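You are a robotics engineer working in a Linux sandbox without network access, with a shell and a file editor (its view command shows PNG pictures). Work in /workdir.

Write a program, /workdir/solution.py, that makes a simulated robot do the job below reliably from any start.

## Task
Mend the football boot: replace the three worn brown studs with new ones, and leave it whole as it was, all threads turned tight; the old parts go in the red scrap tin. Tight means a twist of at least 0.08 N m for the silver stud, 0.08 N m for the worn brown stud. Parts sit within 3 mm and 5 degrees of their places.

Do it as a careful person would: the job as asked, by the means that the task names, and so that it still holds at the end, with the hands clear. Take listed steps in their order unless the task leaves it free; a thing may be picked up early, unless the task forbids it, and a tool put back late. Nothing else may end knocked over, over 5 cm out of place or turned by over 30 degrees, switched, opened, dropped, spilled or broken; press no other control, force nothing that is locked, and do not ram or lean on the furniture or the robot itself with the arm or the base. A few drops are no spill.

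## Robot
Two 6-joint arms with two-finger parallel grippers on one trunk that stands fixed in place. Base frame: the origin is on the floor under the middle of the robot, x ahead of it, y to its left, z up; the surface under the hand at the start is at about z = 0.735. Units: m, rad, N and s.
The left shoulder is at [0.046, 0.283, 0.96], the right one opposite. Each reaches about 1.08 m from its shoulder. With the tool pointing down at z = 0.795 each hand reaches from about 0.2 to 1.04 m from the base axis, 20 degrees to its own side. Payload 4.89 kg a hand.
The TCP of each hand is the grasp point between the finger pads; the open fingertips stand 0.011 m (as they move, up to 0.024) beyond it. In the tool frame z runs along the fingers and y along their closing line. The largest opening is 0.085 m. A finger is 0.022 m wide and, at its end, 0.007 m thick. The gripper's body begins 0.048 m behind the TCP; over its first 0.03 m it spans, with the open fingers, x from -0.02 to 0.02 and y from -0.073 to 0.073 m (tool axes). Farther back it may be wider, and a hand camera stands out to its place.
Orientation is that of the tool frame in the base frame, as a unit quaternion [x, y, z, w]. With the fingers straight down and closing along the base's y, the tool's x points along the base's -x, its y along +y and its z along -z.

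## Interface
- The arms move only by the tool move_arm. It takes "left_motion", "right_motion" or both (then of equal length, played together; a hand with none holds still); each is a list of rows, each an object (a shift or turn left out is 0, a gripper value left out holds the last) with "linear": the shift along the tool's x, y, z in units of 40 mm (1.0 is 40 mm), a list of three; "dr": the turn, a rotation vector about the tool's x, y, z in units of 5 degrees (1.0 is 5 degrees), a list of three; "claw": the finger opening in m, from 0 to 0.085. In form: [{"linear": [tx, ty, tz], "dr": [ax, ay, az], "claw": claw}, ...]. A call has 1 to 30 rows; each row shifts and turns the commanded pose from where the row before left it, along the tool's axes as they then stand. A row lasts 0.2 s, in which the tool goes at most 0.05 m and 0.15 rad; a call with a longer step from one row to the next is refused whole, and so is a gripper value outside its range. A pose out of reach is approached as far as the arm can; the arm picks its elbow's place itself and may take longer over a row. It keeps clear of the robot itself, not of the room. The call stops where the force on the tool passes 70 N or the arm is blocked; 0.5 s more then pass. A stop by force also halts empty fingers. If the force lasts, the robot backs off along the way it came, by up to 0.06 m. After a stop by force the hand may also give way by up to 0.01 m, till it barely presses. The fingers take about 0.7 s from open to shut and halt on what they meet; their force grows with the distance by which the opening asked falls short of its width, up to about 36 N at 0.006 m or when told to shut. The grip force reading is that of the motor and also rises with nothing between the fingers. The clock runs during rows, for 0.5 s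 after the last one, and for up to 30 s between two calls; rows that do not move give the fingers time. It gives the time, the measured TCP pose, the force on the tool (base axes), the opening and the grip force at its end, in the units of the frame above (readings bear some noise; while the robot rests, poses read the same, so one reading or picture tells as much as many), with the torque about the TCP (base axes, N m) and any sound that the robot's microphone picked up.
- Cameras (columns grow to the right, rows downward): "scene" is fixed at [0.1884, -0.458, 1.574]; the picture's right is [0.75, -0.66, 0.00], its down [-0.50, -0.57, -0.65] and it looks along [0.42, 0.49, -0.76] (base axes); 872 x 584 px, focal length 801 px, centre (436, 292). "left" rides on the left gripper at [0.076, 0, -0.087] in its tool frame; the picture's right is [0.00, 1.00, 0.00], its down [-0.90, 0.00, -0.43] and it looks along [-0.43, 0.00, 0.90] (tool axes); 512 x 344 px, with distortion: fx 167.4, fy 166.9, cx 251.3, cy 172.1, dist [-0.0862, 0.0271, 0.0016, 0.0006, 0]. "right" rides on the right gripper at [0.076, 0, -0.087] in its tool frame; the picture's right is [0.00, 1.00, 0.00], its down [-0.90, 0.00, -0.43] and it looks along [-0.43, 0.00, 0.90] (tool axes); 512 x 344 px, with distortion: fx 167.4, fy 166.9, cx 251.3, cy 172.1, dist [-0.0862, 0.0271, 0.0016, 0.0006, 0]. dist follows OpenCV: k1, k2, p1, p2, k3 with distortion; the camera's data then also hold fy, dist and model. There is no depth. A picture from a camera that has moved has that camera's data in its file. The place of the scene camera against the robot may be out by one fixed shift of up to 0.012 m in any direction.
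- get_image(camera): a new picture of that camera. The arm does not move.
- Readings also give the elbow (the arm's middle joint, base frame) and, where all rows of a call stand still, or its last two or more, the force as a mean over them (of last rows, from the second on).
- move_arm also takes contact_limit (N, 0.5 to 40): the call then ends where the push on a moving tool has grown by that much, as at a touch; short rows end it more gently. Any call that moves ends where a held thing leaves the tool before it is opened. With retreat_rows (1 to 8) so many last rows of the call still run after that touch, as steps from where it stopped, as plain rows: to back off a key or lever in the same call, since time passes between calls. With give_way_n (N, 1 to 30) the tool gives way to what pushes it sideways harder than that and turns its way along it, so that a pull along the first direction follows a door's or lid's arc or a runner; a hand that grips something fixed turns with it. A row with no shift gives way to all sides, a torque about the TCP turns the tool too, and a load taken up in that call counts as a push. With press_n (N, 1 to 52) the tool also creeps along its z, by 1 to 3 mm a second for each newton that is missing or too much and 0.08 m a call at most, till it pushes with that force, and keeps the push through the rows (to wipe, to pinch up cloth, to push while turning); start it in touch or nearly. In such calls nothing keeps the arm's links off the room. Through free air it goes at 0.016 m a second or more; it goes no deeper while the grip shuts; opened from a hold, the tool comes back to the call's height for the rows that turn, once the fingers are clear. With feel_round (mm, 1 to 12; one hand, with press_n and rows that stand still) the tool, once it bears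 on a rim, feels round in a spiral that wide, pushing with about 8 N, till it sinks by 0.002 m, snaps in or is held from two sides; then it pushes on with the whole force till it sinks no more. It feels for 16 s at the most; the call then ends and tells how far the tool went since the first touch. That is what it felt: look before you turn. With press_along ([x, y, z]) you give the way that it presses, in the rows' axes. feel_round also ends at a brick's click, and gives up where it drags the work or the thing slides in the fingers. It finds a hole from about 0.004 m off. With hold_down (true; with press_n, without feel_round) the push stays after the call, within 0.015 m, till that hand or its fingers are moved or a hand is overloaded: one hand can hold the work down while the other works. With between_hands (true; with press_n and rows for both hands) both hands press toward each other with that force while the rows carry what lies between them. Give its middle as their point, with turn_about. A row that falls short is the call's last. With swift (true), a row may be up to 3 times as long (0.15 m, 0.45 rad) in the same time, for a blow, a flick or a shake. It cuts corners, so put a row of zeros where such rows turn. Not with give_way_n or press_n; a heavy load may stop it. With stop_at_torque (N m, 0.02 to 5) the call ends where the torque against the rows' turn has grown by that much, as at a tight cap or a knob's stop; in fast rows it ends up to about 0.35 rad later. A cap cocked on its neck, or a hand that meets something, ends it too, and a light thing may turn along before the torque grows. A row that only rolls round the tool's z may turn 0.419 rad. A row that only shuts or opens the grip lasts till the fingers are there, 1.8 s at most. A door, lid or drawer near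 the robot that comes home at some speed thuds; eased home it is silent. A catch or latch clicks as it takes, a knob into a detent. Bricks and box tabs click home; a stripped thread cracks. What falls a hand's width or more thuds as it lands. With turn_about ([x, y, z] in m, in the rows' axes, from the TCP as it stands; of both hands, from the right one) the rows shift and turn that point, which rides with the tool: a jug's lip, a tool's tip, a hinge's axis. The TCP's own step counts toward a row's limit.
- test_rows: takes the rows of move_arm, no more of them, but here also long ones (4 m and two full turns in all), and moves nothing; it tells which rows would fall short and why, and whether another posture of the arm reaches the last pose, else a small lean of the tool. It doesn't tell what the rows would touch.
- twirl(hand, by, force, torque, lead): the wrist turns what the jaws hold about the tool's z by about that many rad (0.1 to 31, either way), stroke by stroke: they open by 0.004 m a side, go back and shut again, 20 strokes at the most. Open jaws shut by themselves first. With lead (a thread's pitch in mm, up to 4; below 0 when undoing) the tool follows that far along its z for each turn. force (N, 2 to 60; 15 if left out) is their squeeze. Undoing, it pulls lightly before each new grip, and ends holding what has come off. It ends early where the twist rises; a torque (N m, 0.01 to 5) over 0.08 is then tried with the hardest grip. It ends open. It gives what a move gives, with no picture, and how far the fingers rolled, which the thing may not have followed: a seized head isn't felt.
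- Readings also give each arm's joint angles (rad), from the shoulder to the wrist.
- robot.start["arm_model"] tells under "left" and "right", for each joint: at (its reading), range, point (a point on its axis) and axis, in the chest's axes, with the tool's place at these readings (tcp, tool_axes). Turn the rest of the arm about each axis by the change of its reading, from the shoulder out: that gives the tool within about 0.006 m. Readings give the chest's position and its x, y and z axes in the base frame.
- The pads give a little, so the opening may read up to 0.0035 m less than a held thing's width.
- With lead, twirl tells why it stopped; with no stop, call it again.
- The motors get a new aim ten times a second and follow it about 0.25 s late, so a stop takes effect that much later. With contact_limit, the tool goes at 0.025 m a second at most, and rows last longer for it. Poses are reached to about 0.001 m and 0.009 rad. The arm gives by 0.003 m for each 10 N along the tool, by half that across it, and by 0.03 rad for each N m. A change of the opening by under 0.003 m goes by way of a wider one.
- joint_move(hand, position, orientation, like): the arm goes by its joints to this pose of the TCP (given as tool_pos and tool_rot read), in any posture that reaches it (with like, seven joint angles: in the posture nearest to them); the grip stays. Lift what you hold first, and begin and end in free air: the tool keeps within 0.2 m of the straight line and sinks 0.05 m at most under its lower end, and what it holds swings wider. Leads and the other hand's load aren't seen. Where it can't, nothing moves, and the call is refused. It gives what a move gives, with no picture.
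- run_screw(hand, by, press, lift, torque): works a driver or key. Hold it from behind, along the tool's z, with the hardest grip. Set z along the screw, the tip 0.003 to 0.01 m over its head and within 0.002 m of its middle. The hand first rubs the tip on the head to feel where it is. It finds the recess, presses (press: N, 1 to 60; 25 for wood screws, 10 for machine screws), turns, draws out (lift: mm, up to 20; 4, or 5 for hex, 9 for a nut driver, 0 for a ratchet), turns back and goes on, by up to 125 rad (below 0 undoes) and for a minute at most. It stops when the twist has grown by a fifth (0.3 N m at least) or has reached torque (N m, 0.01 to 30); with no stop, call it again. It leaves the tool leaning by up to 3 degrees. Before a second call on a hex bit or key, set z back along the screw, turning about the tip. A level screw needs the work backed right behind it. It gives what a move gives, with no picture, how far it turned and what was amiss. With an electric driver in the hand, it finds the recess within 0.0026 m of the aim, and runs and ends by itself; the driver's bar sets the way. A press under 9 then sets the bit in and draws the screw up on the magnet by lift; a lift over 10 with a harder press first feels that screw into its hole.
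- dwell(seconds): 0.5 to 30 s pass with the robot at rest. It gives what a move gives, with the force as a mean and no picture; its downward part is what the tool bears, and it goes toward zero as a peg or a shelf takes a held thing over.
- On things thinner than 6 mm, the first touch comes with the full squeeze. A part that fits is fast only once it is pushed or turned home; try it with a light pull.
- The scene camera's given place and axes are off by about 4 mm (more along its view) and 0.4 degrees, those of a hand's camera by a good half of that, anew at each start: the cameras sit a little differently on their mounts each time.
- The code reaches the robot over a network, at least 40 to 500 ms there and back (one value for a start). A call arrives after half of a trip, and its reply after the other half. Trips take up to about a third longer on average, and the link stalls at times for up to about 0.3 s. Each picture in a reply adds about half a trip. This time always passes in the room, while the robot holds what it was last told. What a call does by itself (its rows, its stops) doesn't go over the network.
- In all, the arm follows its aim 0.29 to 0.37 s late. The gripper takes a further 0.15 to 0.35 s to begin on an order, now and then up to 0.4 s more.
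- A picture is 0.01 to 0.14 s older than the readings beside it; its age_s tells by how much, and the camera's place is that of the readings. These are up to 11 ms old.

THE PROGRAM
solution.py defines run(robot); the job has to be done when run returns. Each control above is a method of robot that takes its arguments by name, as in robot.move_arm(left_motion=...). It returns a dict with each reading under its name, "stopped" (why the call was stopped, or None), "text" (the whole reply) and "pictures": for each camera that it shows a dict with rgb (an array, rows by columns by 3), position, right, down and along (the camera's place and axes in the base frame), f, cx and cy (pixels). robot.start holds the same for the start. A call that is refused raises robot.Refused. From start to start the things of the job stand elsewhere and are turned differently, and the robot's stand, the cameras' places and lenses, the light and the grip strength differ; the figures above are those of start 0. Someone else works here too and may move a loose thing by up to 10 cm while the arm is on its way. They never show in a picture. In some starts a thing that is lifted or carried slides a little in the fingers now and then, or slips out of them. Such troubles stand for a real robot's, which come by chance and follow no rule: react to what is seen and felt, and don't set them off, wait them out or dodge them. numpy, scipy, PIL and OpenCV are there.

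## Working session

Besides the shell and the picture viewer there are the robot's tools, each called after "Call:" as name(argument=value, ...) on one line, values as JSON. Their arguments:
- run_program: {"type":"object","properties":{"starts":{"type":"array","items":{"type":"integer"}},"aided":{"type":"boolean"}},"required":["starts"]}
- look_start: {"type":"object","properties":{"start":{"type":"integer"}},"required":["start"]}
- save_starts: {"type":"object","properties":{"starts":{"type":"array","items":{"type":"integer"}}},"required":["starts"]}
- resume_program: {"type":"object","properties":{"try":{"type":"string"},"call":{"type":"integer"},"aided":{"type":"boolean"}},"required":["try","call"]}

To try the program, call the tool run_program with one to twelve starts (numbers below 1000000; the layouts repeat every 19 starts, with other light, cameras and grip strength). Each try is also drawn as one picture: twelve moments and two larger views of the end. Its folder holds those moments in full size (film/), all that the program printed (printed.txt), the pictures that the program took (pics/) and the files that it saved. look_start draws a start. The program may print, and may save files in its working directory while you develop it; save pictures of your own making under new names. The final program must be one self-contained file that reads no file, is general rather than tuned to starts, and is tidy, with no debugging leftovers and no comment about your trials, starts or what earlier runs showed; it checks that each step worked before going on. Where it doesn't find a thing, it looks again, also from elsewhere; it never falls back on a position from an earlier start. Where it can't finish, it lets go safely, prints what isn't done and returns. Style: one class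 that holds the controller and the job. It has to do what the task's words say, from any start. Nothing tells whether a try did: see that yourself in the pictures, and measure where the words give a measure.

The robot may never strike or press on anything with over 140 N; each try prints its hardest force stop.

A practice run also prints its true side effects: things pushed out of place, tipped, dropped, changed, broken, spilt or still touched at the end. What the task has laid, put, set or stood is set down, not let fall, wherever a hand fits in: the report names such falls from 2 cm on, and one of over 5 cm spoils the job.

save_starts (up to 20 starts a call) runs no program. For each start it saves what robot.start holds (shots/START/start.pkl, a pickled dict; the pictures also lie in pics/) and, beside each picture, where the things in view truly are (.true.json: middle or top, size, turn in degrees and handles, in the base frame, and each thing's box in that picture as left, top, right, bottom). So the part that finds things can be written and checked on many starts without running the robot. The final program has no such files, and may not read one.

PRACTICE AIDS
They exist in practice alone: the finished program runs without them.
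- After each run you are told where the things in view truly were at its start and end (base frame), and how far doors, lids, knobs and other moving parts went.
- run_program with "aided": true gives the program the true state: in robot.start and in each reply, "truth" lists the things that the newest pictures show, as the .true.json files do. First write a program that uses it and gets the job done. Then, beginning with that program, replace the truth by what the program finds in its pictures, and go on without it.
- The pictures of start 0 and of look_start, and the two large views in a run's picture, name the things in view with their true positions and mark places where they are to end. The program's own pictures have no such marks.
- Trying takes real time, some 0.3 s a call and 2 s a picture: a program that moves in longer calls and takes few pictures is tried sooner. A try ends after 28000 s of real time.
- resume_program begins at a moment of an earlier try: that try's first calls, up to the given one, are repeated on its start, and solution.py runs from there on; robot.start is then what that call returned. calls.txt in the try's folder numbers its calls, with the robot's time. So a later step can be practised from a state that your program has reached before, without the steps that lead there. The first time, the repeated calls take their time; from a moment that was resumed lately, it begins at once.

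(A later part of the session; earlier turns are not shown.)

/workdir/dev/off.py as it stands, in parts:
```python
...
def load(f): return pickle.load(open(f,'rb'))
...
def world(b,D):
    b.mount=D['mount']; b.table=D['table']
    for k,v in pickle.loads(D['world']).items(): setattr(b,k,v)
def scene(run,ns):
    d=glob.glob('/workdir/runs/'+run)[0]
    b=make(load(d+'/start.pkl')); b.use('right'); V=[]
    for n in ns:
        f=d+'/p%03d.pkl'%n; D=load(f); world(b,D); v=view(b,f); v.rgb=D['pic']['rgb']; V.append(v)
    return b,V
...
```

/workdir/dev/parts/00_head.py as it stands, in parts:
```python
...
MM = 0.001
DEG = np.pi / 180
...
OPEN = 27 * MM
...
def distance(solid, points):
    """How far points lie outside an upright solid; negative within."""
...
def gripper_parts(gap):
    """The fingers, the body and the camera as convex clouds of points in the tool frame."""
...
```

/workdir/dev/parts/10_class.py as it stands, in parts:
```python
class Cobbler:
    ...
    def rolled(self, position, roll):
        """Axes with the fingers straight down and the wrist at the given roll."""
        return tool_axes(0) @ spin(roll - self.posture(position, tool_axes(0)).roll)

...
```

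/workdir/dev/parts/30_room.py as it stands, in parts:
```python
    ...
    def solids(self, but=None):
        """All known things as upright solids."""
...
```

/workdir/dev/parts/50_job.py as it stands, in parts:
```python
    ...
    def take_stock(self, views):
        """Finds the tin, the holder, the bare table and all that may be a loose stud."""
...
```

Call:
run_program(starts=[100,108,119,127,95,96,107,111,112,99,110,102], aided=true)

```text
start 100: the program ran to its end; ended at 1472 s after 737 calls; force stops 0; side effects: none; picture: runs/020_start100/film.png
truly, at the start (base frame, m): silver stud middle [0.49, 0.085, 0.743], turned -115.0 degrees; silver stud middle [0.699, -0.002, 0.853], turned -90.0 degrees; silver stud middle [0.649, -0.124, 0.853], turned -90.0 degrees; silver stud middle [0.778, -0.074, 0.746], turned 32.0 degrees; silver stud middle [0.699, 0.15, 0.743], turned -164.0 degrees; silver stud middle [0.706, -0.18, 0.853], turned -90.0 degrees; worn brown stud middle [0.657, -0.002, 0.849], turned -90.0 degrees; worn brown stud middle [0.707, -0.124, 0.849], turned -90.0 degrees; worn brown stud middle [0.656, -0.18, 0.849], turned -90.0 degrees; scrap tin top [0.59, -0.252, 0.739], turned -106.0 degrees; red scrap tin middle [0.59, -0.252, 0.749], turned -106.0 degrees; stud holder middle [0.611, 0.117, 0.745], turned -98.0 degrees; red lace middle [0.67, 0.262, 0.745]; red lace tip middle [0.665, 0.272, 0.738], turned -91.0 degrees
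truly, at the end (base frame, m): silver stud middle [0.707, -0.124, 0.853], turned 104.0 degrees; silver stud middle [0.699, -0.002, 0.853], turned -90.0 degrees; silver stud middle [0.649, -0.124, 0.853], turned -90.0 degrees; silver stud middle [0.657, -0.002, 0.853], turned -7.0 degrees; silver stud middle [0.656, -0.18, 0.853], turned 99.0 degrees; silver stud middle [0.706, -0.18, 0.853], turned -90.0 degrees; worn brown stud middle [0.578, -0.251, 0.746], turned 48.0 degrees; worn brown stud middle [0.598, -0.269, 0.747], turned 75.0 degrees; worn brown stud middle [0.56, -0.243, 0.747], turned 165.0 degrees; scrap tin top [0.59, -0.252, 0.739], turned -107.0 degrees; red scrap tin middle [0.59, -0.252, 0.749], turned -107.0 degrees; leaflet middle [0.943, -0.198, 0.868], turned -97.0 degrees; stud holder middle [0.611, 0.117, 0.745], turned -98.0 degrees
Looking again, since the fingers did not close on a stud's hexagon.

start 108: the program ran to its end; ended at 1452 s after 767 calls; force stops 0; side effects: none; picture: runs/020_start108/film.png
truly, at the start (base frame, m): silver stud middle [0.64, 0.219, 0.746], turned -112.0 degrees; silver stud middle [0.749, 0.048, 0.853], turned -90.0 degrees; silver stud middle [0.699, -0.074, 0.853], turned -90.0 degrees; silver stud middle [0.67, 0.094, 0.743], turned 156.0 degrees; silver stud middle [0.756, -0.13, 0.853], turned -90.0 degrees; worn brown stud middle [0.707, 0.048, 0.849], turned -90.0 degrees; worn brown stud middle [0.757, -0.074, 0.849], turned -90.0 degrees; worn brown stud middle [0.706, -0.13, 0.849], turned -90.0 degrees; scrap tin top [0.619, -0.124, 0.739], turned 134.0 degrees; stud holder middle [0.728, 0.142, 0.745], turned -90.0 degrees; red scrap tin middle [0.619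, -0.124, 0.749], turned 134.0 degrees; red lace middle [0.72, 0.312, 0.745]; red lace tip middle [0.715, 0.322, 0.738], turned -91.0 degrees
truly, at the end (base frame, m): silver stud middle [0.757, -0.074, 0.853], turned 107.0 degrees; silver stud middle [0.749, 0.048, 0.853], turned -90.0 degrees; silver stud middle [0.699, -0.074, 0.853], turned -90.0 degrees; silver stud middle [0.67, 0.094, 0.743], turned 156.0 degrees; silver stud middle [0.707, 0.048, 0.853], turned -5.0 degrees; silver stud middle [0.756, -0.13, 0.853], turned -90.0 degrees; worn brown stud middle [0.615, -0.129, 0.747], turned 90.0 degrees; worn brown stud middle [0.637, -0.108, 0.747], turned 30.0 degrees; worn brown stud middle [0.597, -0.146, 0.747], turned 45.0 degrees; scrap tin top [0.619, -0.124, 0.739], turned 134.0 degrees; stud holder middle [0.728, 0.142, 0.745], turned -90.0 degrees; red scrap tin middle [0.619, -0.124, 0.749], turned 134.0 degrees; leaflet middle [1.024, -0.131, 0.868], turned -89.0 degrees; red lace middle [0.72, 0.312, 0.745]; red lace tip middle [0.715, 0.322, 0.738], turned -91.0 degrees
Looking again, since there is no room to take a silver stud.
Looking again, since there is no room to take a silver stud.
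Looking again, since there is no room to take a silver stud.
Looking again, since there is no room to take a silver stud.
Looking again, since there is no room to take a silver stud.
Looking again, since there is no room to take a silver stud.
Looking again, since there is no room to take a silver stud.
Not done: only 5 of the 6 sockets are known to hold a tight silver stud.

start 119: the program ran to its end; ended at 1312 s after 674 calls; force stops 0; side effects: none; picture: runs/020_start119/film.png
truly, at the start (base frame, m): silver stud middle [0.49, 0.085, 0.743], turned -115.0 degrees; silver stud middle [0.699, -0.002, 0.853], turned -90.0 degrees; silver stud middle [0.649, -0.124, 0.853], turned -90.0 degrees; silver stud middle [0.778, -0.074, 0.746], turned 32.0 degrees; silver stud middle [0.699, 0.15, 0.743], turned -164.0 degrees; silver stud middle [0.706, -0.18, 0.853], turned -90.0 degrees; worn brown stud middle [0.657, -0.002, 0.849], turned -90.0 degrees; worn brown stud middle [0.707, -0.124, 0.849], turned -90.0 degrees; worn brown stud middle [0.656, -0.18, 0.849], turned -90.0 degrees; scrap tin top [0.59, -0.252, 0.739], turned -106.0 degrees; stud holder middle [0.611, 0.117, 0.745], turned -98.0 degrees; red lace middle [0.67, 0.262, 0.745]; red lace tip middle [0.665, 0.272, 0.738], turned -91.0 degrees; red scrap tin middle [0.59, -0.252, 0.749], turned -106.0 degrees
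truly, at the end (base frame, m): silver stud middle [0.657, -0.002, 0.853], turned 175.0 degrees; silver stud middle [0.699, -0.002, 0.853], turned -90.0 degrees; silver stud middle [0.649, -0.124, 0.853], turned -90.0 degrees; silver stud middle [0.656, -0.18, 0.853], turned -19.0 degrees; silver stud middle [0.707, -0.124, 0.853], turned 104.0 degrees; silver stud middle [0.706, -0.18, 0.853], turned -90.0 degrees; worn brown stud middle [0.583, -0.251, 0.747], turned 45.0 degrees; worn brown stud middle [0.596, -0.268, 0.747], turned 75.0 degrees; worn brown stud middle [0.559, -0.245, 0.747], turned 165.0 degrees; scrap tin top [0.59, -0.252, 0.739], turned -107.0 degrees; red scrap tin middle [0.59, -0.252, 0.749], turned -107.0 degrees; leaflet middle [0.943, -0.198, 0.868], turned -97.0 degrees; stud holder middle [0.611, 0.117, 0.745], turned -98.0 degrees

start 127: the program ran to its end; ended at 1406 s after 653 calls; force stops 0; side effects: none; picture: runs/020_start127/film.png
truly, at the start (base frame, m): silver stud middle [0.64, 0.219, 0.746], turned -112.0 degrees; silver stud middle [0.749, 0.048, 0.853], turned -90.0 degrees; silver stud middle [0.699, -0.074, 0.853], turned -90.0 degrees; silver stud middle [0.67, 0.094, 0.743], turned 156.0 degrees; silver stud middle [0.839, -0.14, 0.746], turned -7.0 degrees; silver stud middle [0.756, -0.13, 0.853], turned -90.0 degrees; worn brown stud middle [0.707, 0.048, 0.849], turned -90.0 degrees; worn brown stud middle [0.757, -0.074, 0.849], turned -90.0 degrees; worn brown stud middle [0.706, -0.13, 0.849], turned -90.0 degrees; scrap tin top [0.619, -0.124, 0.739], turned 134.0 degrees; red scrap tin middle [0.619, -0.124, 0.749], turned 134.0 degrees; stud holder middle [0.728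, 0.142, 0.745], turned -90.0 degrees
truly, at the end (base frame, m): silver stud middle [0.706, -0.13, 0.853], turned -137.0 degrees; silver stud middle [0.749, 0.048, 0.853], turned -90.0 degrees; silver stud middle [0.699, -0.074, 0.853], turned -90.0 degrees; silver stud middle [0.707, 0.048, 0.853], turned -4.0 degrees; silver stud middle [0.757, -0.074, 0.853], turned -13.0 degrees; silver stud middle [0.756, -0.13, 0.853], turned -90.0 degrees; worn brown stud middle [0.615, -0.127, 0.747], turned 90.0 degrees; worn brown stud middle [0.637, -0.108, 0.747], turned 30.0 degrees; worn brown stud middle [0.597, -0.145, 0.747], turned 45.0 degrees; scrap tin top [0.619, -0.124, 0.739], turned 133.0 degrees; red scrap tin middle [0.619, -0.124, 0.749], turned 133.0 degrees; leaflet middle [1.024, -0.131, 0.868], turned -89.0 degrees; stud holder middle [0.728, 0.142, 0.745], turned -90.0 degrees
Looking again, since there is no room to take a silver stud.

start 95: the program ran to its end; ended at 1465 s after 693 calls; force stops 0; side effects: none; picture: runs/020_start95/film.png
truly, at the start (base frame, m): silver stud middle [0.519, 0.054, 0.746], turned -129.0 degrees; silver stud middle [0.599, 0.048, 0.853], turned -90.0 degrees; silver stud middle [0.549, -0.074, 0.853], turned -90.0 degrees; silver stud middle [0.599, 0.106, 0.746], turned -164.0 degrees; silver stud middle [0.669, -0.163, 0.746], turned -68.0 degrees; silver stud middle [0.606, -0.13, 0.853], turned -90.0 degrees; worn brown stud middle [0.557, 0.048, 0.849], turned -90.0 degrees; worn brown stud middle [0.607, -0.074, 0.849], turned -90.0 degrees; worn brown stud middle [0.556, -0.13, 0.849], turned -90.0 degrees; scrap tin top [0.578, -0.263, 0.739], turned -90.0 degrees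; red scrap tin middle [0.578, -0.263, 0.749], turned -90.0 degrees; stud holder middle [0.578, 0.142, 0.745], turned -90.0 degrees; red lace middle [0.569, 0.312, 0.745]; red lace tip middle [0.565, 0.322, 0.738], turned -91.0 degrees
truly, at the end (base frame, m): silver stud middle [0.607, -0.074, 0.853], turned -145.0 degrees; silver stud middle [0.599, 0.048, 0.853], turned -90.0 degrees; silver stud middle [0.549, -0.074, 0.853], turned -90.0 degrees; silver stud middle [0.556, -0.13, 0.853], turned 168.0 degrees; silver stud middle [0.557, 0.048, 0.853], turned 121.0 degrees; silver stud middle [0.606, -0.13, 0.853], turned -90.0 degrees; worn brown stud middle [0.583, -0.262, 0.747], turned 45.0 degrees; worn brown stud middle [0.554, -0.265, 0.747], turned 0.0 degrees; worn brown stud middle [0.608, -0.265, 0.747], turned -60.0 degrees; scrap tin top [0.578, -0.263, 0.739], turned -90.0 degrees; red scrap tin middle [0.578, -0.263, 0.749], turned -90.0 degrees; leaflet middle [0.841, -0.08, 0.868], turned -100.0 degrees; stud holder middle [0.578, 0.142, 0.745], turned -90.0 degrees

start 96: the program ran to its end; ended at 1216 s after 655 calls; force stops 0; side effects: none; picture: runs/020_start96/film.png
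truly, at the start (base frame, m): silver stud middle [0.489, 0.016, 0.746], turned -49.0 degrees; silver stud middle [0.649, -0.002, 0.853], turned -90.0 degrees; silver stud middle [0.599, -0.124, 0.853], turned -90.0 degrees; silver stud middle [0.656, 0.046, 0.746], turned -144.0 degrees; silver stud middle [0.55, 0.139, 0.746], turned -13.0 degrees; silver stud middle [0.656, -0.18, 0.853], turned -90.0 degrees; worn brown stud middle [0.607, -0.002, 0.849], turned -90.0 degrees; worn brown stud middle [0.657, -0.124, 0.849], turned -90.0 degrees; worn brown stud middle [0.606, -0.18, 0.849], turned -90.0 degrees; scrap tin top [0.526, -0.136, 0.739], turned -37.0 degrees; red lace middle [0.62, 0.263, 0.745]; red lace tip middle [0.615, 0.272, 0.738], turned -91.0 degrees; stud holder middle [0.628, 0.092, 0.745], turned -90.0 degrees; lacing chart middle [0.938, 0.402, 0.87], turned -90.0 degrees; red scrap tin middle [0.526, -0.136, 0.749], turned -37.0 degrees
truly, at the end (base frame, m): silver stud middle [0.606, -0.18, 0.853], turned -94.0 degrees; silver stud middle [0.649, -0.002, 0.853], turned -90.0 degrees; silver stud middle [0.599, -0.124, 0.853], turned -90.0 degrees; silver stud middle [0.607, -0.002, 0.853], turned -138.0 degrees; silver stud middle [0.657, -0.124, 0.853], turned 45.0 degrees; silver stud middle [0.656, -0.18, 0.853], turned -90.0 degrees; worn brown stud middle [0.521, -0.141, 0.746], turned -62.0 degrees; worn brown stud middle [0.522, -0.119, 0.747], turned -30.0 degrees; worn brown stud middle [0.543, -0.137, 0.746], turned 163.0 degrees; scrap tin top [0.524, -0.14, 0.739], turned -37.0 degrees; red scrap tin middle [0.524, -0.14, 0.749], turned -37.0 degrees; leaflet middle [0.914, -0.149, 0.868], turned -88.0 degrees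; stud holder middle [0.628, 0.092, 0.745], turned -90.0 degrees

start 107: the program ran to its end; ended at 1434 s after 668 calls; force stops 0; side effects: none; picture: runs/020_start107/film.png
truly, at the start (base frame, m): silver stud middle [0.721, -0.085, 0.746], turned 131.0 degrees; silver stud middle [0.849, 0.048, 0.853], turned -90.0 degrees; silver stud middle [0.799, -0.074, 0.853], turned -90.0 degrees; silver stud middle [0.908, -0.066, 0.746], turned 132.0 degrees; silver stud middle [0.758, 0.164, 0.746], turned 85.0 degrees; silver stud middle [0.856, -0.13, 0.853], turned -90.0 degrees; worn brown stud middle [0.807, 0.048, 0.849], turned -90.0 degrees; worn brown stud middle [0.857, -0.074, 0.849], turned -90.0 degrees; worn brown stud middle [0.806, -0.13, 0.849], turned -90.0 degrees; scrap tin top [0.845, -0.209, 0.739], turned 71.0 degrees; stud holder middle [0.758, 0.124, 0.745], turned -53.0 degrees
truly, at the end (base frame, m): silver stud middle [0.807, 0.048, 0.853], turned 112.0 degrees; silver stud middle [0.849, 0.048, 0.853], turned -90.0 degrees; silver stud middle [0.799, -0.074, 0.853], turned -90.0 degrees; silver stud middle [0.857, -0.074, 0.853], turned -76.0 degrees; silver stud middle [0.806, -0.13, 0.853], turned 103.0 degrees; silver stud middle [0.856, -0.13, 0.853], turned -90.0 degrees; worn brown stud middle [0.851, -0.213, 0.747], turned 45.0 degrees; worn brown stud middle [0.829, -0.22, 0.747], turned 75.0 degrees; worn brown stud middle [0.873, -0.218, 0.747], turned 150.0 degrees; scrap tin top [0.845, -0.209, 0.739], turned 71.0 degrees; red scrap tin middle [0.845, -0.209, 0.749], turned 71.0 degrees; leaflet middle [1.097, -0.12, 0.868], turned -94.0 degrees; stud holder middle [0.758, 0.124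, 0.745], turned -53.0 degrees
Looking again, since the fingers did not close on a stud's hexagon.

start 111: the program ran to its end; ended at 1564 s after 702 calls; force stops 0; side effects: none; picture: runs/020_start111/film.png
truly, at the start (base frame, m): silver stud middle [0.614, -0.003, 0.746], turned -155.0 degrees; silver stud middle [0.599, -0.152, 0.853], turned -90.0 degrees; silver stud middle [0.549, -0.274, 0.853], turned -90.0 degrees; silver stud middle [0.673, -0.005, 0.746], turned 129.0 degrees; silver stud middle [0.597, -0.097, 0.746], turned -4.0 degrees; silver stud middle [0.606, -0.33, 0.853], turned -90.0 degrees; worn brown stud middle [0.557, -0.152, 0.849], turned -90.0 degrees; worn brown stud middle [0.607, -0.274, 0.849], turned -90.0 degrees; worn brown stud middle [0.556, -0.33, 0.849], turned -90.0 degrees; scrap tin top [0.482, -0.322, 0.739], turned -156.0 degrees; stud holder middle [0.578, -0.058, 0.745], turned -90.0 degrees; red lace middle [0.57, 0.112, 0.745]; red lace tip middle [0.565, 0.122, 0.738], turned -91.0 degrees; red scrap tin middle [0.482, -0.322, 0.749], turned -156.0 degrees; leaflet middle [0.823, -0.268, 0.868], turned -77.0 degrees
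truly, at the end (base frame, m): silver stud middle [0.588, -0.068, 0.766], turned -117.0 degrees; silver stud middle [0.599, -0.152, 0.853], turned -90.0 degrees; silver stud middle [0.549, -0.274, 0.853], turned -90.0 degrees; silver stud middle [0.607, -0.274, 0.853], turned -90.0 degrees; silver stud middle [0.597, -0.097, 0.746], turned -4.0 degrees; silver stud middle [0.606, -0.33, 0.853], turned -90.0 degrees; worn brown stud middle [0.48, -0.336, 0.746], turned 27.0 degrees; worn brown stud middle [0.483, -0.308, 0.747], turned 30.0 degrees; worn brown stud middle [0.502, -0.334, 0.747], turned 30.0 degrees; scrap tin top [0.482, -0.322, 0.739], turned -156.0 degrees; red scrap tin middle [0.482, -0.322, 0.749], turned -156.0 degrees; leaflet middle [0.823, -0.268, 0.868], turned -77.0 degrees; stud holder middle [0.578, -0.058, 0.745], turned -90.0 degrees
Looking again, since the fingers met something on their way to a stud.
Looking again, since the fingers met something on their way to a stud.
Looking again, since the stud slipped out of the fingers.
Looking again, since the fingers met something on their way to a stud.
Looking again, since the fingers met something on their way to a stud.
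Looking again, since the hand did not get where it was sent: stopped in row 9 (right hand): the force on the tool changed by as much as was asked; the commanded pose now lies on the row's line, as far along as the tool got.
Looking again, since the hand did not get where it was sent: stopped in row 9 (right hand): the force on the tool changed by as much as was asked; the commanded pose now lies on the row's line, as far along as the tool got.
Looking again, since the hand did not get where it was sent: stopped in row 9 (right hand): the force on the tool changed by as much as was asked; the commanded pose now lies on the row's line, as far along as the tool got.
Not done: only 4 of the 6 sockets are known to hold a tight silver stud.

start 112: the program ran to its end; ended at 1429 s after 760 calls; force stops 0; side effects: none; picture: runs/020_start112/film.png
truly, at the start (base frame, m): silver stud middle [0.742, 0.099, 0.746], turned -134.0 degrees; silver stud middle [0.799, 0.048, 0.853], turned -90.0 degrees; silver stud middle [0.749, -0.074, 0.853], turned -90.0 degrees; silver stud middle [0.883, -0.028, 0.746], turned -107.0 degrees; silver stud middle [0.654, 0.035, 0.746], turned -47.0 degrees; silver stud middle [0.806, -0.13, 0.853], turned -90.0 degrees; worn brown stud middle [0.757, 0.048, 0.849], turned -90.0 degrees; worn brown stud middle [0.807, -0.074, 0.849], turned -90.0 degrees; worn brown stud middle [0.756, -0.13, 0.849], turned -90.0 degrees; scrap tin top [0.775, -0.207, 0.739], turned 125.0 degrees; red scrap tin middle [0.775, -0.207, 0.749], turned 125.0 degrees; red lace middle [0.769, 0.313, 0.745]; stud holder middle [0.778, 0.142, 0.745], turned -90.0 degrees; red lace tip middle [0.765, 0.322, 0.738], turned -91.0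 degrees
truly, at the end (base frame, m): silver stud middle [0.807, -0.074, 0.853], turned -75.0 degrees; silver stud middle [0.799, 0.048, 0.853], turned -90.0 degrees; silver stud middle [0.749, -0.074, 0.853], turned -90.0 degrees; silver stud middle [0.756, -0.13, 0.853], turned -138.0 degrees; silver stud middle [0.757, 0.048, 0.853], turned -140.0 degrees; silver stud middle [0.806, -0.13, 0.853], turned -90.0 degrees; worn brown stud middle [0.752, -0.213, 0.747], turned 93.0 degrees; worn brown stud middle [0.794, -0.21, 0.747], turned 120.0 degrees; worn brown stud middle [0.756, -0.228, 0.746], turned 29.0 degrees; scrap tin top [0.775, -0.207, 0.739], turned 125.0 degrees; red scrap tin middle [0.775, -0.207, 0.749], turned 125.0 degrees; leaflet middle [1.039, -0.081, 0.868], turned -81.0 degrees; stud holder middle [0.778, 0.142, 0.745], turned -90.0 degrees
Looking again, since the fingers did not close on a stud's hexagon.
Looking again, since the fingers met something on their way to a stud.

start 99: the program ran to its end; ended at 1680 s after 872 calls; force stops 0; side effects: none; picture: runs/020_start99/film.png
truly, at the start (base frame, m): silver stud middle [0.594, 0.161, 0.746], turned -81.0 degrees; silver stud middle [0.699, 0.048, 0.853], turned -90.0 degrees; silver stud middle [0.649, -0.074, 0.853], turned -90.0 degrees; silver stud middle [0.789, -0.117, 0.746], turned -143.0 degrees; silver stud middle [0.772, 0.13, 0.746], turned 45.0 degrees; silver stud middle [0.706, -0.13, 0.853], turned -90.0 degrees; worn brown stud middle [0.657, 0.048, 0.849], turned -90.0 degrees; worn brown stud middle [0.707, -0.074, 0.849], turned -90.0 degrees; worn brown stud middle [0.656, -0.13, 0.849], turned -90.0 degrees; scrap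 tin top [0.685, -0.207, 0.739], turned 111.0 degrees; red scrap tin middle [0.685, -0.207, 0.749], turned 111.0 degrees; stud holder middle [0.678, 0.142, 0.745], turned -90.0 degrees; red lace middle [0.67, 0.312, 0.745]; red lace tip middle [0.665, 0.322, 0.738], turned -91.0 degrees; leaflet middle [0.935, -0.077, 0.868], turned -96.0 degrees
truly, at the end (base frame, m): silver stud middle [0.707, -0.074, 0.853], turned -71.0 degrees; silver stud middle [0.699, 0.048, 0.853], turned -90.0 degrees; silver stud middle [0.649, -0.074, 0.853], turned -90.0 degrees; silver stud middle [0.657, 0.048, 0.853], turned -123.0 degrees; silver stud middle [0.656, -0.13, 0.853], turned -17.0 degrees; silver stud middle [0.706, -0.13, 0.853], turned -90.0 degrees; worn brown stud middle [0.692, -0.213, 0.747], turned 45.0 degrees; worn brown stud middle [0.659, -0.214, 0.746], turned 28.0 degrees; worn brown stud middle [0.663, -0.01, 0.852], turned 61.0 degrees; scrap tin top [0.685, -0.207, 0.739], turned 111.0 degrees; red scrap tin middle [0.685, -0.207, 0.749], turned 111.0 degrees; leaflet middle [0.935, -0.077, 0.868], turned -96.0 degrees; stud holder middle [0.678, 0.142, 0.745], turned -90.0 degrees
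Looking again, since the hand did not get where it was sent: stopped in row 10 (right hand): the force on the tool changed by as much as was asked; the commanded pose now lies on the row's line, as far along as the tool got.
Looking again, since the stud met the rim of the tin.
Looking again, since the stud met the rim of the tin.
Looking again, since the stud met the rim of the tin.
Looking again, since the stud slipped out of the fingers.
Looking again, since there is no room to take a brown stud.
Looking again, since the stud slipped out of the fingers.
Not done: only 2 of the 3 worn studs were set down in the tin.

start 110: the program ran to its end; ended at 1423 s after 729 calls; force stops 0; side effects: none; picture: runs/020_start110/film.png
truly, at the start (base frame, m): silver stud middle [0.585, -0.181, 0.746], turned 123.0 degrees; silver stud middle [0.699, -0.052, 0.853], turned -90.0 degrees; silver stud middle [0.649, -0.174, 0.853], turned -90.0 degrees; silver stud middle [0.775, 0.123, 0.746], turned 158.0 degrees; silver stud middle [0.757, -0.016, 0.746], turned -94.0 degrees; silver stud middle [0.706, -0.23, 0.853], turned -90.0 degrees; worn brown stud middle [0.657, -0.052, 0.849], turned -90.0 degrees; worn brown stud middle [0.707, -0.174, 0.849], turned -90.0 degrees; worn brown stud middle [0.656, -0.23, 0.849], turned -90.0 degrees; scrap tin top [0.68, -0.291, 0.739], turned -142.0 degrees; red scrap tin middle [0.68, -0.291, 0.749], turned -142.0 degrees; leaflet middle [0.922, -0.113, 0.868], turned -86.0 degrees
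truly, at the end (base frame, m): silver stud middle [0.656, -0.23, 0.853], turned 155.0 degrees; silver stud middle [0.699, -0.052, 0.853], turned -90.0 degrees; silver stud middle [0.649, -0.174, 0.853], turned -90.0 degrees; silver stud middle [0.657, -0.052, 0.853], turned -69.0 degrees; silver stud middle [0.707, -0.174, 0.853], turned -140.0 degrees; silver stud middle [0.706, -0.23, 0.853], turned -90.0 degrees; worn brown stud middle [0.694, -0.313, 0.746], turned 49.0 degrees; worn brown stud middle [0.658, -0.288, 0.746], turned 58.0 degrees; worn brown stud middle [0.69, -0.334, 0.747], turned 117.0 degrees; scrap tin top [0.68, -0.291, 0.739], turned -142.0 degrees; red scrap tin middle [0.68, -0.291, 0.749], turned -142.0 degrees; leaflet middle [0.922, -0.113, 0.868], turned -86.0 degrees; stud holder middle [0.678, 0.042, 0.745], turned -90.0 degrees
Looking again, since the stud slipped out of the fingers.

start 102: the program ran to its end; ended at 1088 s after 591 calls; force stops 0; side effects: none; picture: runs/020_start102/film.png
truly, at the start (base frame, m): silver stud middle [0.607, 0.151, 0.746], turned 126.0 degrees; silver stud middle [0.649, -0.002, 0.853], turned -90.0 degrees; silver stud middle [0.599, -0.124, 0.853], turned -90.0 degrees; silver stud middle [0.496, -0.055, 0.746], turned 55.0 degrees; silver stud middle [0.537, -0.037, 0.746], turned 54.0 degrees; silver stud middle [0.656, -0.18, 0.853], turned -90.0 degrees; worn brown stud middle [0.607, -0.002, 0.849], turned -90.0 degrees; worn brown stud middle [0.657, -0.124, 0.849], turned -90.0 degrees; worn brown stud middle [0.606, -0.18, 0.849], turned -90.0 degrees; scrap tin top [0.514, -0.159, 0.739], turned -146.0 degrees; stud holder middle [0.628, 0.092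, 0.745], turned -90.0 degrees; red lace middle [0.62, 0.263, 0.745]; red scrap tin middle [0.514, -0.159, 0.749], turned -146.0 degrees; red lace tip middle [0.615, 0.272, 0.738], turned -91.0 degrees
truly, at the end (base frame, m): silver stud middle [0.606, -0.18, 0.853], turned 101.0 degrees; silver stud middle [0.649, -0.002, 0.853], turned -90.0 degrees; silver stud middle [0.599, -0.124, 0.853], turned -90.0 degrees; silver stud middle [0.657, -0.124, 0.853], turned 105.0 degrees; silver stud middle [0.607, -0.002, 0.853], turned -124.0 degrees; silver stud middle [0.656, -0.18, 0.853], turned -90.0 degrees; worn brown stud middle [0.514, -0.175, 0.746], turned -14.0 degrees; worn brown stud middle [0.521, -0.139, 0.746], turned 31.0 degrees; worn brown stud middle [0.498, -0.133, 0.747], turned 120.0 degrees; scrap tin top [0.517, -0.162, 0.739], turned -147.0 degrees; red scrap tin middle [0.517, -0.162, 0.749], turned -147.0 degrees; leaflet middle [0.845, -0.118, 0.868], turned -87.0 degrees; stud holder middle [0.628, 0.092, 0.745], turned -90.0 degrees
```

```bash
cd /workdir/runs; for s in 108 127; do echo == $s; grep -E "MEASURE|GRASP|STOCK" 020_start$s/log.txt | cut -c1-230 | head -14; done
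```

```text
== 108
   STOCK tin (array([ 0.6187, -0.1225,  0.7351]), 132, np.float64(0.66)) [('s', [0.671, 0.098], 0.38), ('s', [0.84, -0.139], 0.33), ('s', [0.639, 0.225], 0.21), ('s', [0.866, 0.371], 0.13)]
   MEASURE silver [18, 19, 20] [0.6683 0.0933 0.7431] t90 y59 m0.84 [([0.67, 0.094, 0.743], 156.0, 90)]
   GRASP to t0 None
   GRASP to t90 None
   STOCK tin (array([ 0.6187, -0.1224,  0.7351]), 132, np.float64(0.55)) [('s', [0.84, -0.139], 0.35), ('s', [0.671, 0.096], 0.35), ('s', [0.639, 0.225], 0.2)]
   MEASURE silver [25, 26, 27] [ 0.8384 -0.1389  0.7443] t0 y14 m0.85 [([0.839, -0.14, 0.746], -7.0, 0)]
   GRASP to t0 after 0 room 9.5
   MEASURE silver [28, 29, 30] [0.6695 0.0924 0.7431] t90 y67 m0.71 [([0.67, 0.094, 0.743], 156.0, 90)]
   GRASP to t0 None
   GRASP to t90 None
   STOCK tin (array([ 0.6187, -0.1224,  0.7351]), 132, np.float64(0.55)) [('s', [0.671, 0.098], 0.39), ('s', [0.639, 0.225], 0.2)]
   MEASURE silver [35, 36, 37] [0.6689 0.0921 0.7431] t90 y67 m0.74 [([0.67, 0.094, 0.743], 156.0, 90)]
   GRASP to t0 None
   GRASP to t90 None
== 127
   STOCK tin (array([ 0.6189, -0.1233,  0.7352]), 133, np.float64(0.69)) [('s', [0.669, 0.096], 0.55), ('s', [0.84, -0.138], 0.41), ('s', [0.637, 0.225], 0.28)]
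   MEASURE silver [18, 19, 20] [0.6683 0.0927 0.7432] t90 y67 m0.90 [([0.67, 0.094, 0.743], 156.0, 90)]
   GRASP to t0 None
   GRASP to t90 None
   STOCK tin (array([ 0.6185, -0.1234,  0.7352]), 133, np.float64(0.57)) [('s', [0.669, 0.096], 0.54), ('s', [0.84, -0.138], 0.4), ('s', [0.637, 0.225], 0.28)]
   MEASURE silver [25, 26, 27] [0.6683 0.0921 0.7432] t90 y67 m0.86 [([0.67, 0.094, 0.743], 156.0, 90)]
   GRASP to t0 None
   GRASP to t90 after -30 room 0.9
   MEASURE silver [28, 29, 30] [ 0.5011 -0.0481  0.7432] t90 y59 m0.89 [([0.503, -0.047, 0.743], 150.0, 90)]
   GRASP to t0 after 65 room 36.0
   MEASURE silver [31, 32, 33] [ 0.4762 -0.0497  0.7444] t0 y45 m0.84 [([0.477, -0.05, 0.746], -45.0, 0)]
   GRASP to t0 after 0 room 40.0
   MEASURE silver [34, 35, 36] [ 0.8381 -0.1401  0.7444] t0 y22 m0.88 [([0.839, -0.14, 0.746], -7.0, 0)]
   GRASP to t0 after 0 room 9.6
```

```bash
cd /workdir/runs; s=111; grep -nE "MEASURE|GRASP|STOCK|row|left the|TIGHT" 020_start$s/log.txt | grep -v "tighten" | sed 's/the force on the tool changed by as much as/TOUCH/' | cut -c1-250 | head -60
```

```text
5:15 begin 26 [ 0.5756 -0.2182  0.868 ] e [-0.1  0.1 18.7] lean 0.2 q 0.00 gap 0.0 F [0.5, -0.3, 0.6] Mz 0.02 [2] row 19: the force on the tool changed by as much a 
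15:   STOCK tin (array([ 0.4829, -0.3231,  0.7352]), 23, np.float64(0.7)) [('s', [0.598, -0.097], 0.4), ('s', [0.613, -0.004], 0.34), ('s', [0.673, -0.004], 0.27)]
78:187 lower<approach<set_down<discard 6 [ 0.4777 -0.3308  0.7701] e [0.2 0.1 7.9] lean 0.2 q -0.64 gap 0.0161 F [0.7, -0.7, 0.3] Mz 0.01 [2.5] row 6: TOUCH Tw[0.478, -0.331, 0.747] y30 t0 f0.739
154:344 lower<approach<set_down<discard 6 [ 0.4837 -0.3083  0.778 ] e [ 0.6  0.8 15.4] lean 0.0 q -0.57 gap 0.016 F [0.5, 0.8, 1.3] Mz -0.01 [2.5] row 5: TOUCH Tw[0.483, -0.308, 0.751] y30 t0 f0.743
225:489 lower<approach<set_down<discard 5 [ 0.5022 -0.3341  0.7741] e [ 0.5 -0.5  6.6] lean 0.2 q -0.64 gap 0.0161 F [0.0, -0.5, 0.6] Mz -0.01 [2.5] row 5: TOUCH Tw[0.502, -0.334, 0.747] y30 t0 f0.739
250:   TIGHT after 2143 True
268:   TIGHT after 2143 True
283:   TIGHT after 2143 True
296:   MEASURE silver [18, 19, 20] [ 0.5977 -0.0933  0.7438] t41 y270 m0.78 [([0.597, -0.097, 0.746], -4.0, 0)]
297:   GRASP to t0 after 41 room 2.5
308:650 lower<approach<pick<fetch 6 [ 0.598  -0.0952  0.796 ] e [-2.3  0.1  0.3] lean 0.2 q -1.25 gap 0.0268 F [0.2, 0.9, 0.7] Mz -0.02 [2.5] row 6: TOUCH 
320:   STOCK tin (array([ 0.4822, -0.3232,  0.7352]), 23, np.float64(0.58)) [('s', [0.598, -0.096], 0.4), ('s', [0.613, -0.004], 0.33), ('s', [0.676, -0.001], 0.24)]
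332:   MEASURE silver [25, 26, 27] [ 0.5977 -0.093   0.7438] t41 y270 m0.72 [([0.597, -0.097, 0.746], -4.0, 0)]
333:   GRASP to t0 after 41 room 2.7
344:728 lower<approach<pick<fetch 6 [ 0.5983 -0.096   0.7982] e [-2.8  0.2  4.7] lean 0.2 q -1.24 gap 0.0269 F [0.4, 1.3, -0.6] Mz 0.0 [2.5] row 6: TOUCH 
356:   STOCK tin (array([ 0.4826, -0.3233,  0.7352]), 24, np.float64(0.58)) [('s', [0.598, -0.096], 0.4), ('s', [0.614, -0.004], 0.32), ('s', [0.676, 0.0], 0.22)]
366:   MEASURE silver [32, 33, 34] [ 0.6136 -0.0033  0.7444] t0 y0 m0.81 [([0.614, -0.003, 0.746], -155.0, 0)]
367:   GRASP to t0 after 0 room 19.1
378:806 travel<approach<start_thread<work 10 [ 0.564  -0.1283  0.9168] e [ 6.8 23.3  1.6] lean 0.5 q -2.39 gap 0.0 F [0.1, 0.9, -1.1] Mz -0.03  row 10: the held thing left the tool; the commande 
389:   STOCK tin (array([ 0.4826, -0.3233,  0.7352]), 24, np.float64(0.58)) [('s', [0.598, -0.096], 0.4), ('s', [0.673, -0.006], 0.25)]
401:   MEASURE silver [39, 40, 41] [ 0.5971 -0.0972  0.7444] t0 y29 m0.80 [([0.588, -0.068, 0.766], -117.0, 0), ([0.597, -0.097, 0.746], -4.0, 0)]
402:   GRASP to t0 after 0 room 2.5
411:886 lower<approach<pick<fetch 6 [ 0.5969 -0.0972  0.7994] e [0.8 0.7 4.9] lean 0.1 q -1.23 gap 0.0266 F [0.0, 0.5, -1.0] Mz -0.01 [2.5] row 6: TOUCH 
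423:   STOCK tin (array([ 0.4827, -0.3234,  0.7352]), 24, np.float64(0.58)) [('s', [0.598, -0.097], 0.38), ('s', [0.676, -0.001], 0.25)]
435:   MEASURE silver [46, 47, 48] [ 0.5977 -0.0945  0.7438] t41 y270 m0.78 [([0.588, -0.068, 0.766], -117.0, 0), ([0.597, -0.097, 0.746], -4.0, 0)]
436:   GRASP to t0 after 41 room 2.7
447:970 lower<approach<pick<fetch 5 [ 0.5976 -0.0963  0.7982] e [1.2 1.5 4.9] lean 0.3 q -1.25 gap 0.0268 F [0.9, 1.7, -0.9] Mz -0.03 [2.5] row 5: TOUCH 
459:   STOCK tin (array([ 0.4828, -0.3233,  0.7352]), 24, np.float64(0.58)) [('s', [0.598, -0.096], 0.4), ('s', [0.674, -0.004], 0.24)]
484:   STOCK tin (array([ 0.4826, -0.3232,  0.7352]), 24, np.float64(0.49)) [('s', [0.596, -0.097], 0.47), ('s', [0.673, -0.004], 0.32), ('s', [0.712, 0.171], 0.2)]
495:   MEASURE silver [65, 66, 67] [ 0.6727 -0.0051  0.7444] t0 y37 m0.85 [([0.673, -0.005, 0.746], 129.0, 0)]
496:   GRASP to t0 after 0 room 14.1
513:1104 lower<start_thread<work 5 [ 0.607  -0.2738  0.8751] e [0.7 0.9 5. ] lean 0.2 q -2.62 gap 0.0158 F [-0.1, 0.4, 0.9] Mz 0.03 [2.5] row 5: TOUCH Ts[0.607, -0.274, 0.858] y-90 t0 f0.846
514:1110 start_thread<work 3 [ 0.607  -0.2739  0.8749] e [ 0.7  0.8 -0.2] lean 0.5 q -2.62 gap 0.0158 F [1.0, 0.2, 0.2] Mz 0.04 [6, 4] row 3: it sank and bears again, or is held from tw Ts[0.607, -0.274, 0.858] y-89 t0 f0.846
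566:   TIGHT after 2165 True
591:   STOCK tin (array([ 0.4827, -0.3232,  0.7352]), 24, np.float64(0.49)) [('s', [0.598, -0.096], 0.47), ('s', [0.712, 0.17], 0.19)]
594:1295 travel<views_from<look_at<pick 9 [0.6349 0.1697 0.8093] e [-1.3  0.2 19.9] lean 19.9 q -2.60 gap 0.0 F [0.1, -0.6, 0.2] Mz -0.08 [6] row 9: TOUCH 
606:   STOCK tin (array([ 0.4823, -0.3233,  0.7352]), 24, np.float64(0.58)) [('s', [0.598, -0.097], 0.4)]
633:   STOCK tin (array([ 0.4834, -0.3237,  0.7352]), 25, np.float64(0.39)) [('s', [0.598, -0.096], 0.4), ('s', [0.718, 0.176], 0.25)]
640:1407 travel<views_from<look_at<pick 9 [0.641  0.1753 0.8145] e [-1.2 -0.2 25.1] lean 19.9 q -2.59 gap 0.0 F [0.0, -0.4, 0.0] Mz -0.05 [6] row 9: TOUCH 
642:1410 back_off 4 [0.6417 0.1745 0.8193] e [ -0.5  -1.  -25.2] lean 19.9 q -2.59 gap 0.0267 F [1.0, -0.3, 0.2] Mz -0.05 [10] row 2: TOUCH 
652:   STOCK tin (array([ 0.4826, -0.3235,  0.7352]), 25, np.float64(0.58)) [('s', [0.598, -0.097], 0.42)]
677:   STOCK tin (array([ 0.4822, -0.3232,  0.7352]), 23, np.float64(0.53)) [('s', [0.596, -0.096], 0.39), ('s', [0.712, 0.174], 0.2)]
684:1516 travel<views_from<look_at<pick 9 [0.6373 0.1741 0.8131] e [ 1.1  0.1 23.7] lean 19.8 q -2.59 gap 0.0 F [1.0, -1.1, -1.0] Mz -0.03 [6] row 9: TOUCH 
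686:1519 back_off 4 [0.6373 0.1731 0.8186] e [  1.1  -0.9 -24.5] lean 19.9 q -2.59 gap 0.0267 F [-0.2, -0.7, 1.5] Mz 0.05 [10] row 2: TOUCH 
696:   STOCK tin (array([ 0.4824, -0.3234,  0.7352]), 24, np.float64(0.58)) [('s', [0.598, -0.097], 0.4)]
705:   STOCK tin (array([ 0.4826, -0.3234,  0.7352]), 24, np.float64(0.58)) [('s', [0.598, -0.097], 0.39)]
```

```bash
cd /workdir/dev; sed -n 296,309p ../runs/020_start111/log.txt | cut -c1-150; cat > t18.py <<'E'
from off import *
run='020_start111'
b,V=scene(run,range(1,6)); world(b,load('../runs/%s/p006.pkl'%run)); b.take_stock(V)
world(b,load('../runs/%s/p018.pkl'%run)); st=b.loose[0]
def byroll(p,q,lean=0): return b.rolled(np.array(p),q*b.arm.sense)
print(b.arm.sense,b.boot.at,b.boot.yaw/DEG,b.holder.at,b.holder.yaw/DEG)
for p,q in (((0.598,-0.0952,0.796),-1.25),((0.5969,-0.0972,0.7994),-1.23),((0.5969,-0.0972,0.764),-1.23)):
    A=byroll(p,q); print('yaw',np.arctan2(A[1,0],A[0,0])/DEG)
    for i,part in enumerate(gripper_parts(OPEN)):
        P=np.array(p)+part@A.T; d=[distance(s,P).min() for s in b.solids(st)]
        if min(d)<12*MM: s=b.solids(st)[np.argmin(d)]; print('  part',i//2,i%2,'%.1f'%(min(d)*1000),s.shape,s.at*1000,part[distance(s,P).argmin()]*1000)
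b,V=scene(run,[18,19,20,2,3,4])
I=[v.rgb[...,::-1] for v in V]
cv2.imwrite('m.png',(np.vstack([np.hstack(I[:3]),np.hstack(I[3:])])*1.5).clip(0,255).astype(np.uint8))
E
python3 t18.py
```

```text
   MEASURE silver [18, 19, 20] [ 0.5977 -0.0933  0.7438] t41 y270 m0.78 [([0.597, -0.097, 0.746], -4.0, 0)]
   GRASP to t0 after 41 room 2.5
631 travel<approach<pick<fetch 3 [ 0.5446 -0.0363  0.9141] e [-2.8 -0.9 -1.1] lean 0.2 q -0.86 gap 0.0 F [-1.1, -0.5, -0.7] Mz -0.01   
633 travel<approach<pick<fetch 2 [ 0.5955 -0.0962  0.9144] e [-2.2 -0.9 -0.8] lean 0.0 q -1.25 gap 0.0268 F [-0.6, -0.8, -0.3] Mz 0.0   
636 travel<approach<pick<fetch 3 [ 0.5953 -0.0962  0.872 ] e [-2.4 -0.9 -1.3] lean 0.0 q -1.25 gap 0.0268 F [-0.4, 0.6, 0.5] Mz -0.01 [6]  
637 trim<lower<approach<pick 1 [ 0.5975 -0.0954  0.8721] e [-2.6 -1.  -1.2] lean 0.0 q -1.25 gap 0.0268 F [0.0, -1.2, -0.6] Mz -0.01   
639 lower<approach<pick<fetch 5 [ 0.5983 -0.0949  0.8579] e [-1.8 -0.5 -0.9] lean 0.0 q -1.25 gap 0.0268 F [-0.1, -0.4, -0.1] Mz -0.02 [2.5]  
640 trim<lower<approach<pick 1 [ 0.5973 -0.0955  0.8578] e [-2.2 -0.7 -1. ] lean 0.0 q -1.25 gap 0.0268 F [-0.3, 0.5, 0.7] Mz -0.01   
642 lower<approach<pick<fetch 6 [ 0.5973 -0.0954  0.842 ] e [-2.2 -0.6 -0.8] lean 0.0 q -1.25 gap 0.0268 F [-0.3, 0.8, 0.8] Mz -0.04 [2.5]  
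644 lower<approach<pick<fetch 6 [ 0.5969 -0.0948  0.826 ] e [-2.6 -0.  -0.9] lean 0.0 q -1.25 gap 0.0268 F [-0.5, -0.4, 0.0] Mz 0.0 [2.5]  
645 trim<lower<approach<pick 1 [ 0.5976 -0.0959  0.8258] e [-2.7 -0.6 -1.1] lean 0.0 q -1.26 gap 0.0268 F [-0.2, 0.5, -0.6] Mz -0.01   
647 lower<approach<pick<fetch 6 [ 0.5975 -0.0956  0.8106] e [-2.8 -0.3 -1. ] lean 0.0 q -1.26 gap 0.0268 F [-0.5, 0.5, 0.2] Mz -0.01 [2.5]  
650 lower<approach<pick<fetch 6 [ 0.598  -0.0952  0.796 ] e [-2.3  0.1  0.3] lean 0.2 q -1.25 gap 0.0268 F [0.2, 0.9, 0.7] Mz -0.02 [2.5] row 6: the f
651 grip<back_off 1 [ 0.5979 -0.0954  0.7965] e [-2.4 -0.1  0.5] lean 0.2 q -1.25 gap 0.0268 F [1.8, 2.5, -1.2] Mz -0.06   
1.0 [ 0.58 -0.25  0.84] -89.96737515823021 [ 0.58 -0.06  0.74] 271.2277667038517
yaw -89.56629431751895
  part 0 0 9.1 boot [ 578.21 -250.5   735.2 ] [11.   20.5  23.19]
  part 1 0 9.1 boot [ 578.21 -250.5   735.2 ] [11.   27.5  16.19]
  part 2 0 6.2 boot [ 578.21 -250.5   735.2 ] [ 14.    13.5  -24.81]
  part 3 0 3.5 boot [ 578.21 -250.5   735.2 ] [ 18.    13.5  -34.81]
  part 4 0 2.2 boot [ 578.21 -250.5   735.2 ] [ 20.    25.25 -39.81]
yaw -90.85621577757563
  part 0 0 7.5 boot [ 578.21 -250.5   735.2 ] [11.   13.5  23.19]
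  part 1 0 7.5 boot [ 578.21 -250.5   735.2 ] [11.   13.5  16.19]
  part 2 0 4.5 boot [ 578.21 -250.5   735.2 ] [ 14.    13.5  -24.81]
  part 3 0 2.0 boot [ 578.21 -250.5   735.2 ] [ 20.    13.5  -39.81]
  part 4 0 3.8 boot [ 578.21 -250.5   735.2 ] [ 20.    25.25 -39.81]
yaw -90.85621577757563
  part 0 0 7.0 box [578.21 -56.87 735.2 ] [-11.    20.5   23.19]
  part 0 1 8.2 box [578.21 -56.87 735.2 ] [-11.   -13.5   23.19]
  part 1 0 6.7 box [578.21 -56.87 735.2 ] [-11.    27.5   16.19]
  part 1 1 8.2 box [578.21 -56.87 735.2 ] [-11.   -13.5   16.19]
  part 2 0 4.5 boot [ 578.21 -250.5   735.2 ] [ 14.    13.5  -24.81]
  part 3 0 2.0 boot [ 578.21 -250.5   735.2 ] [ 20.    13.5  -39.81]
  part 4 0 3.8 boot [ 578.21 -250.5   735.2 ] [ 20.    25.25 -39.81]
  part 5 0 4.8 boot [ 578.21 -250.5   735.2 ] [ 23.67  29.63 -85.33]
  part 5 1 5.5 boot [ 578.21 -250.5   735.2 ] [ 23.67  -0.   -85.33]
  part 8 0 4.7 round [ 598.81 -151.89  844.5 ] [ 65.   0. -97.]
  part 8 1 4.7 round [ 598.81 -151.89  844.5 ] [ 65.  -0. -97.]
  part 9 0 4.7 round [ 598.81 -151.89  844.5 ] [ 65.   0. -97.]
  part 9 1 4.7 round [ 598.81 -151.89  844.5 ] [ 65.  -0. -97.]
```

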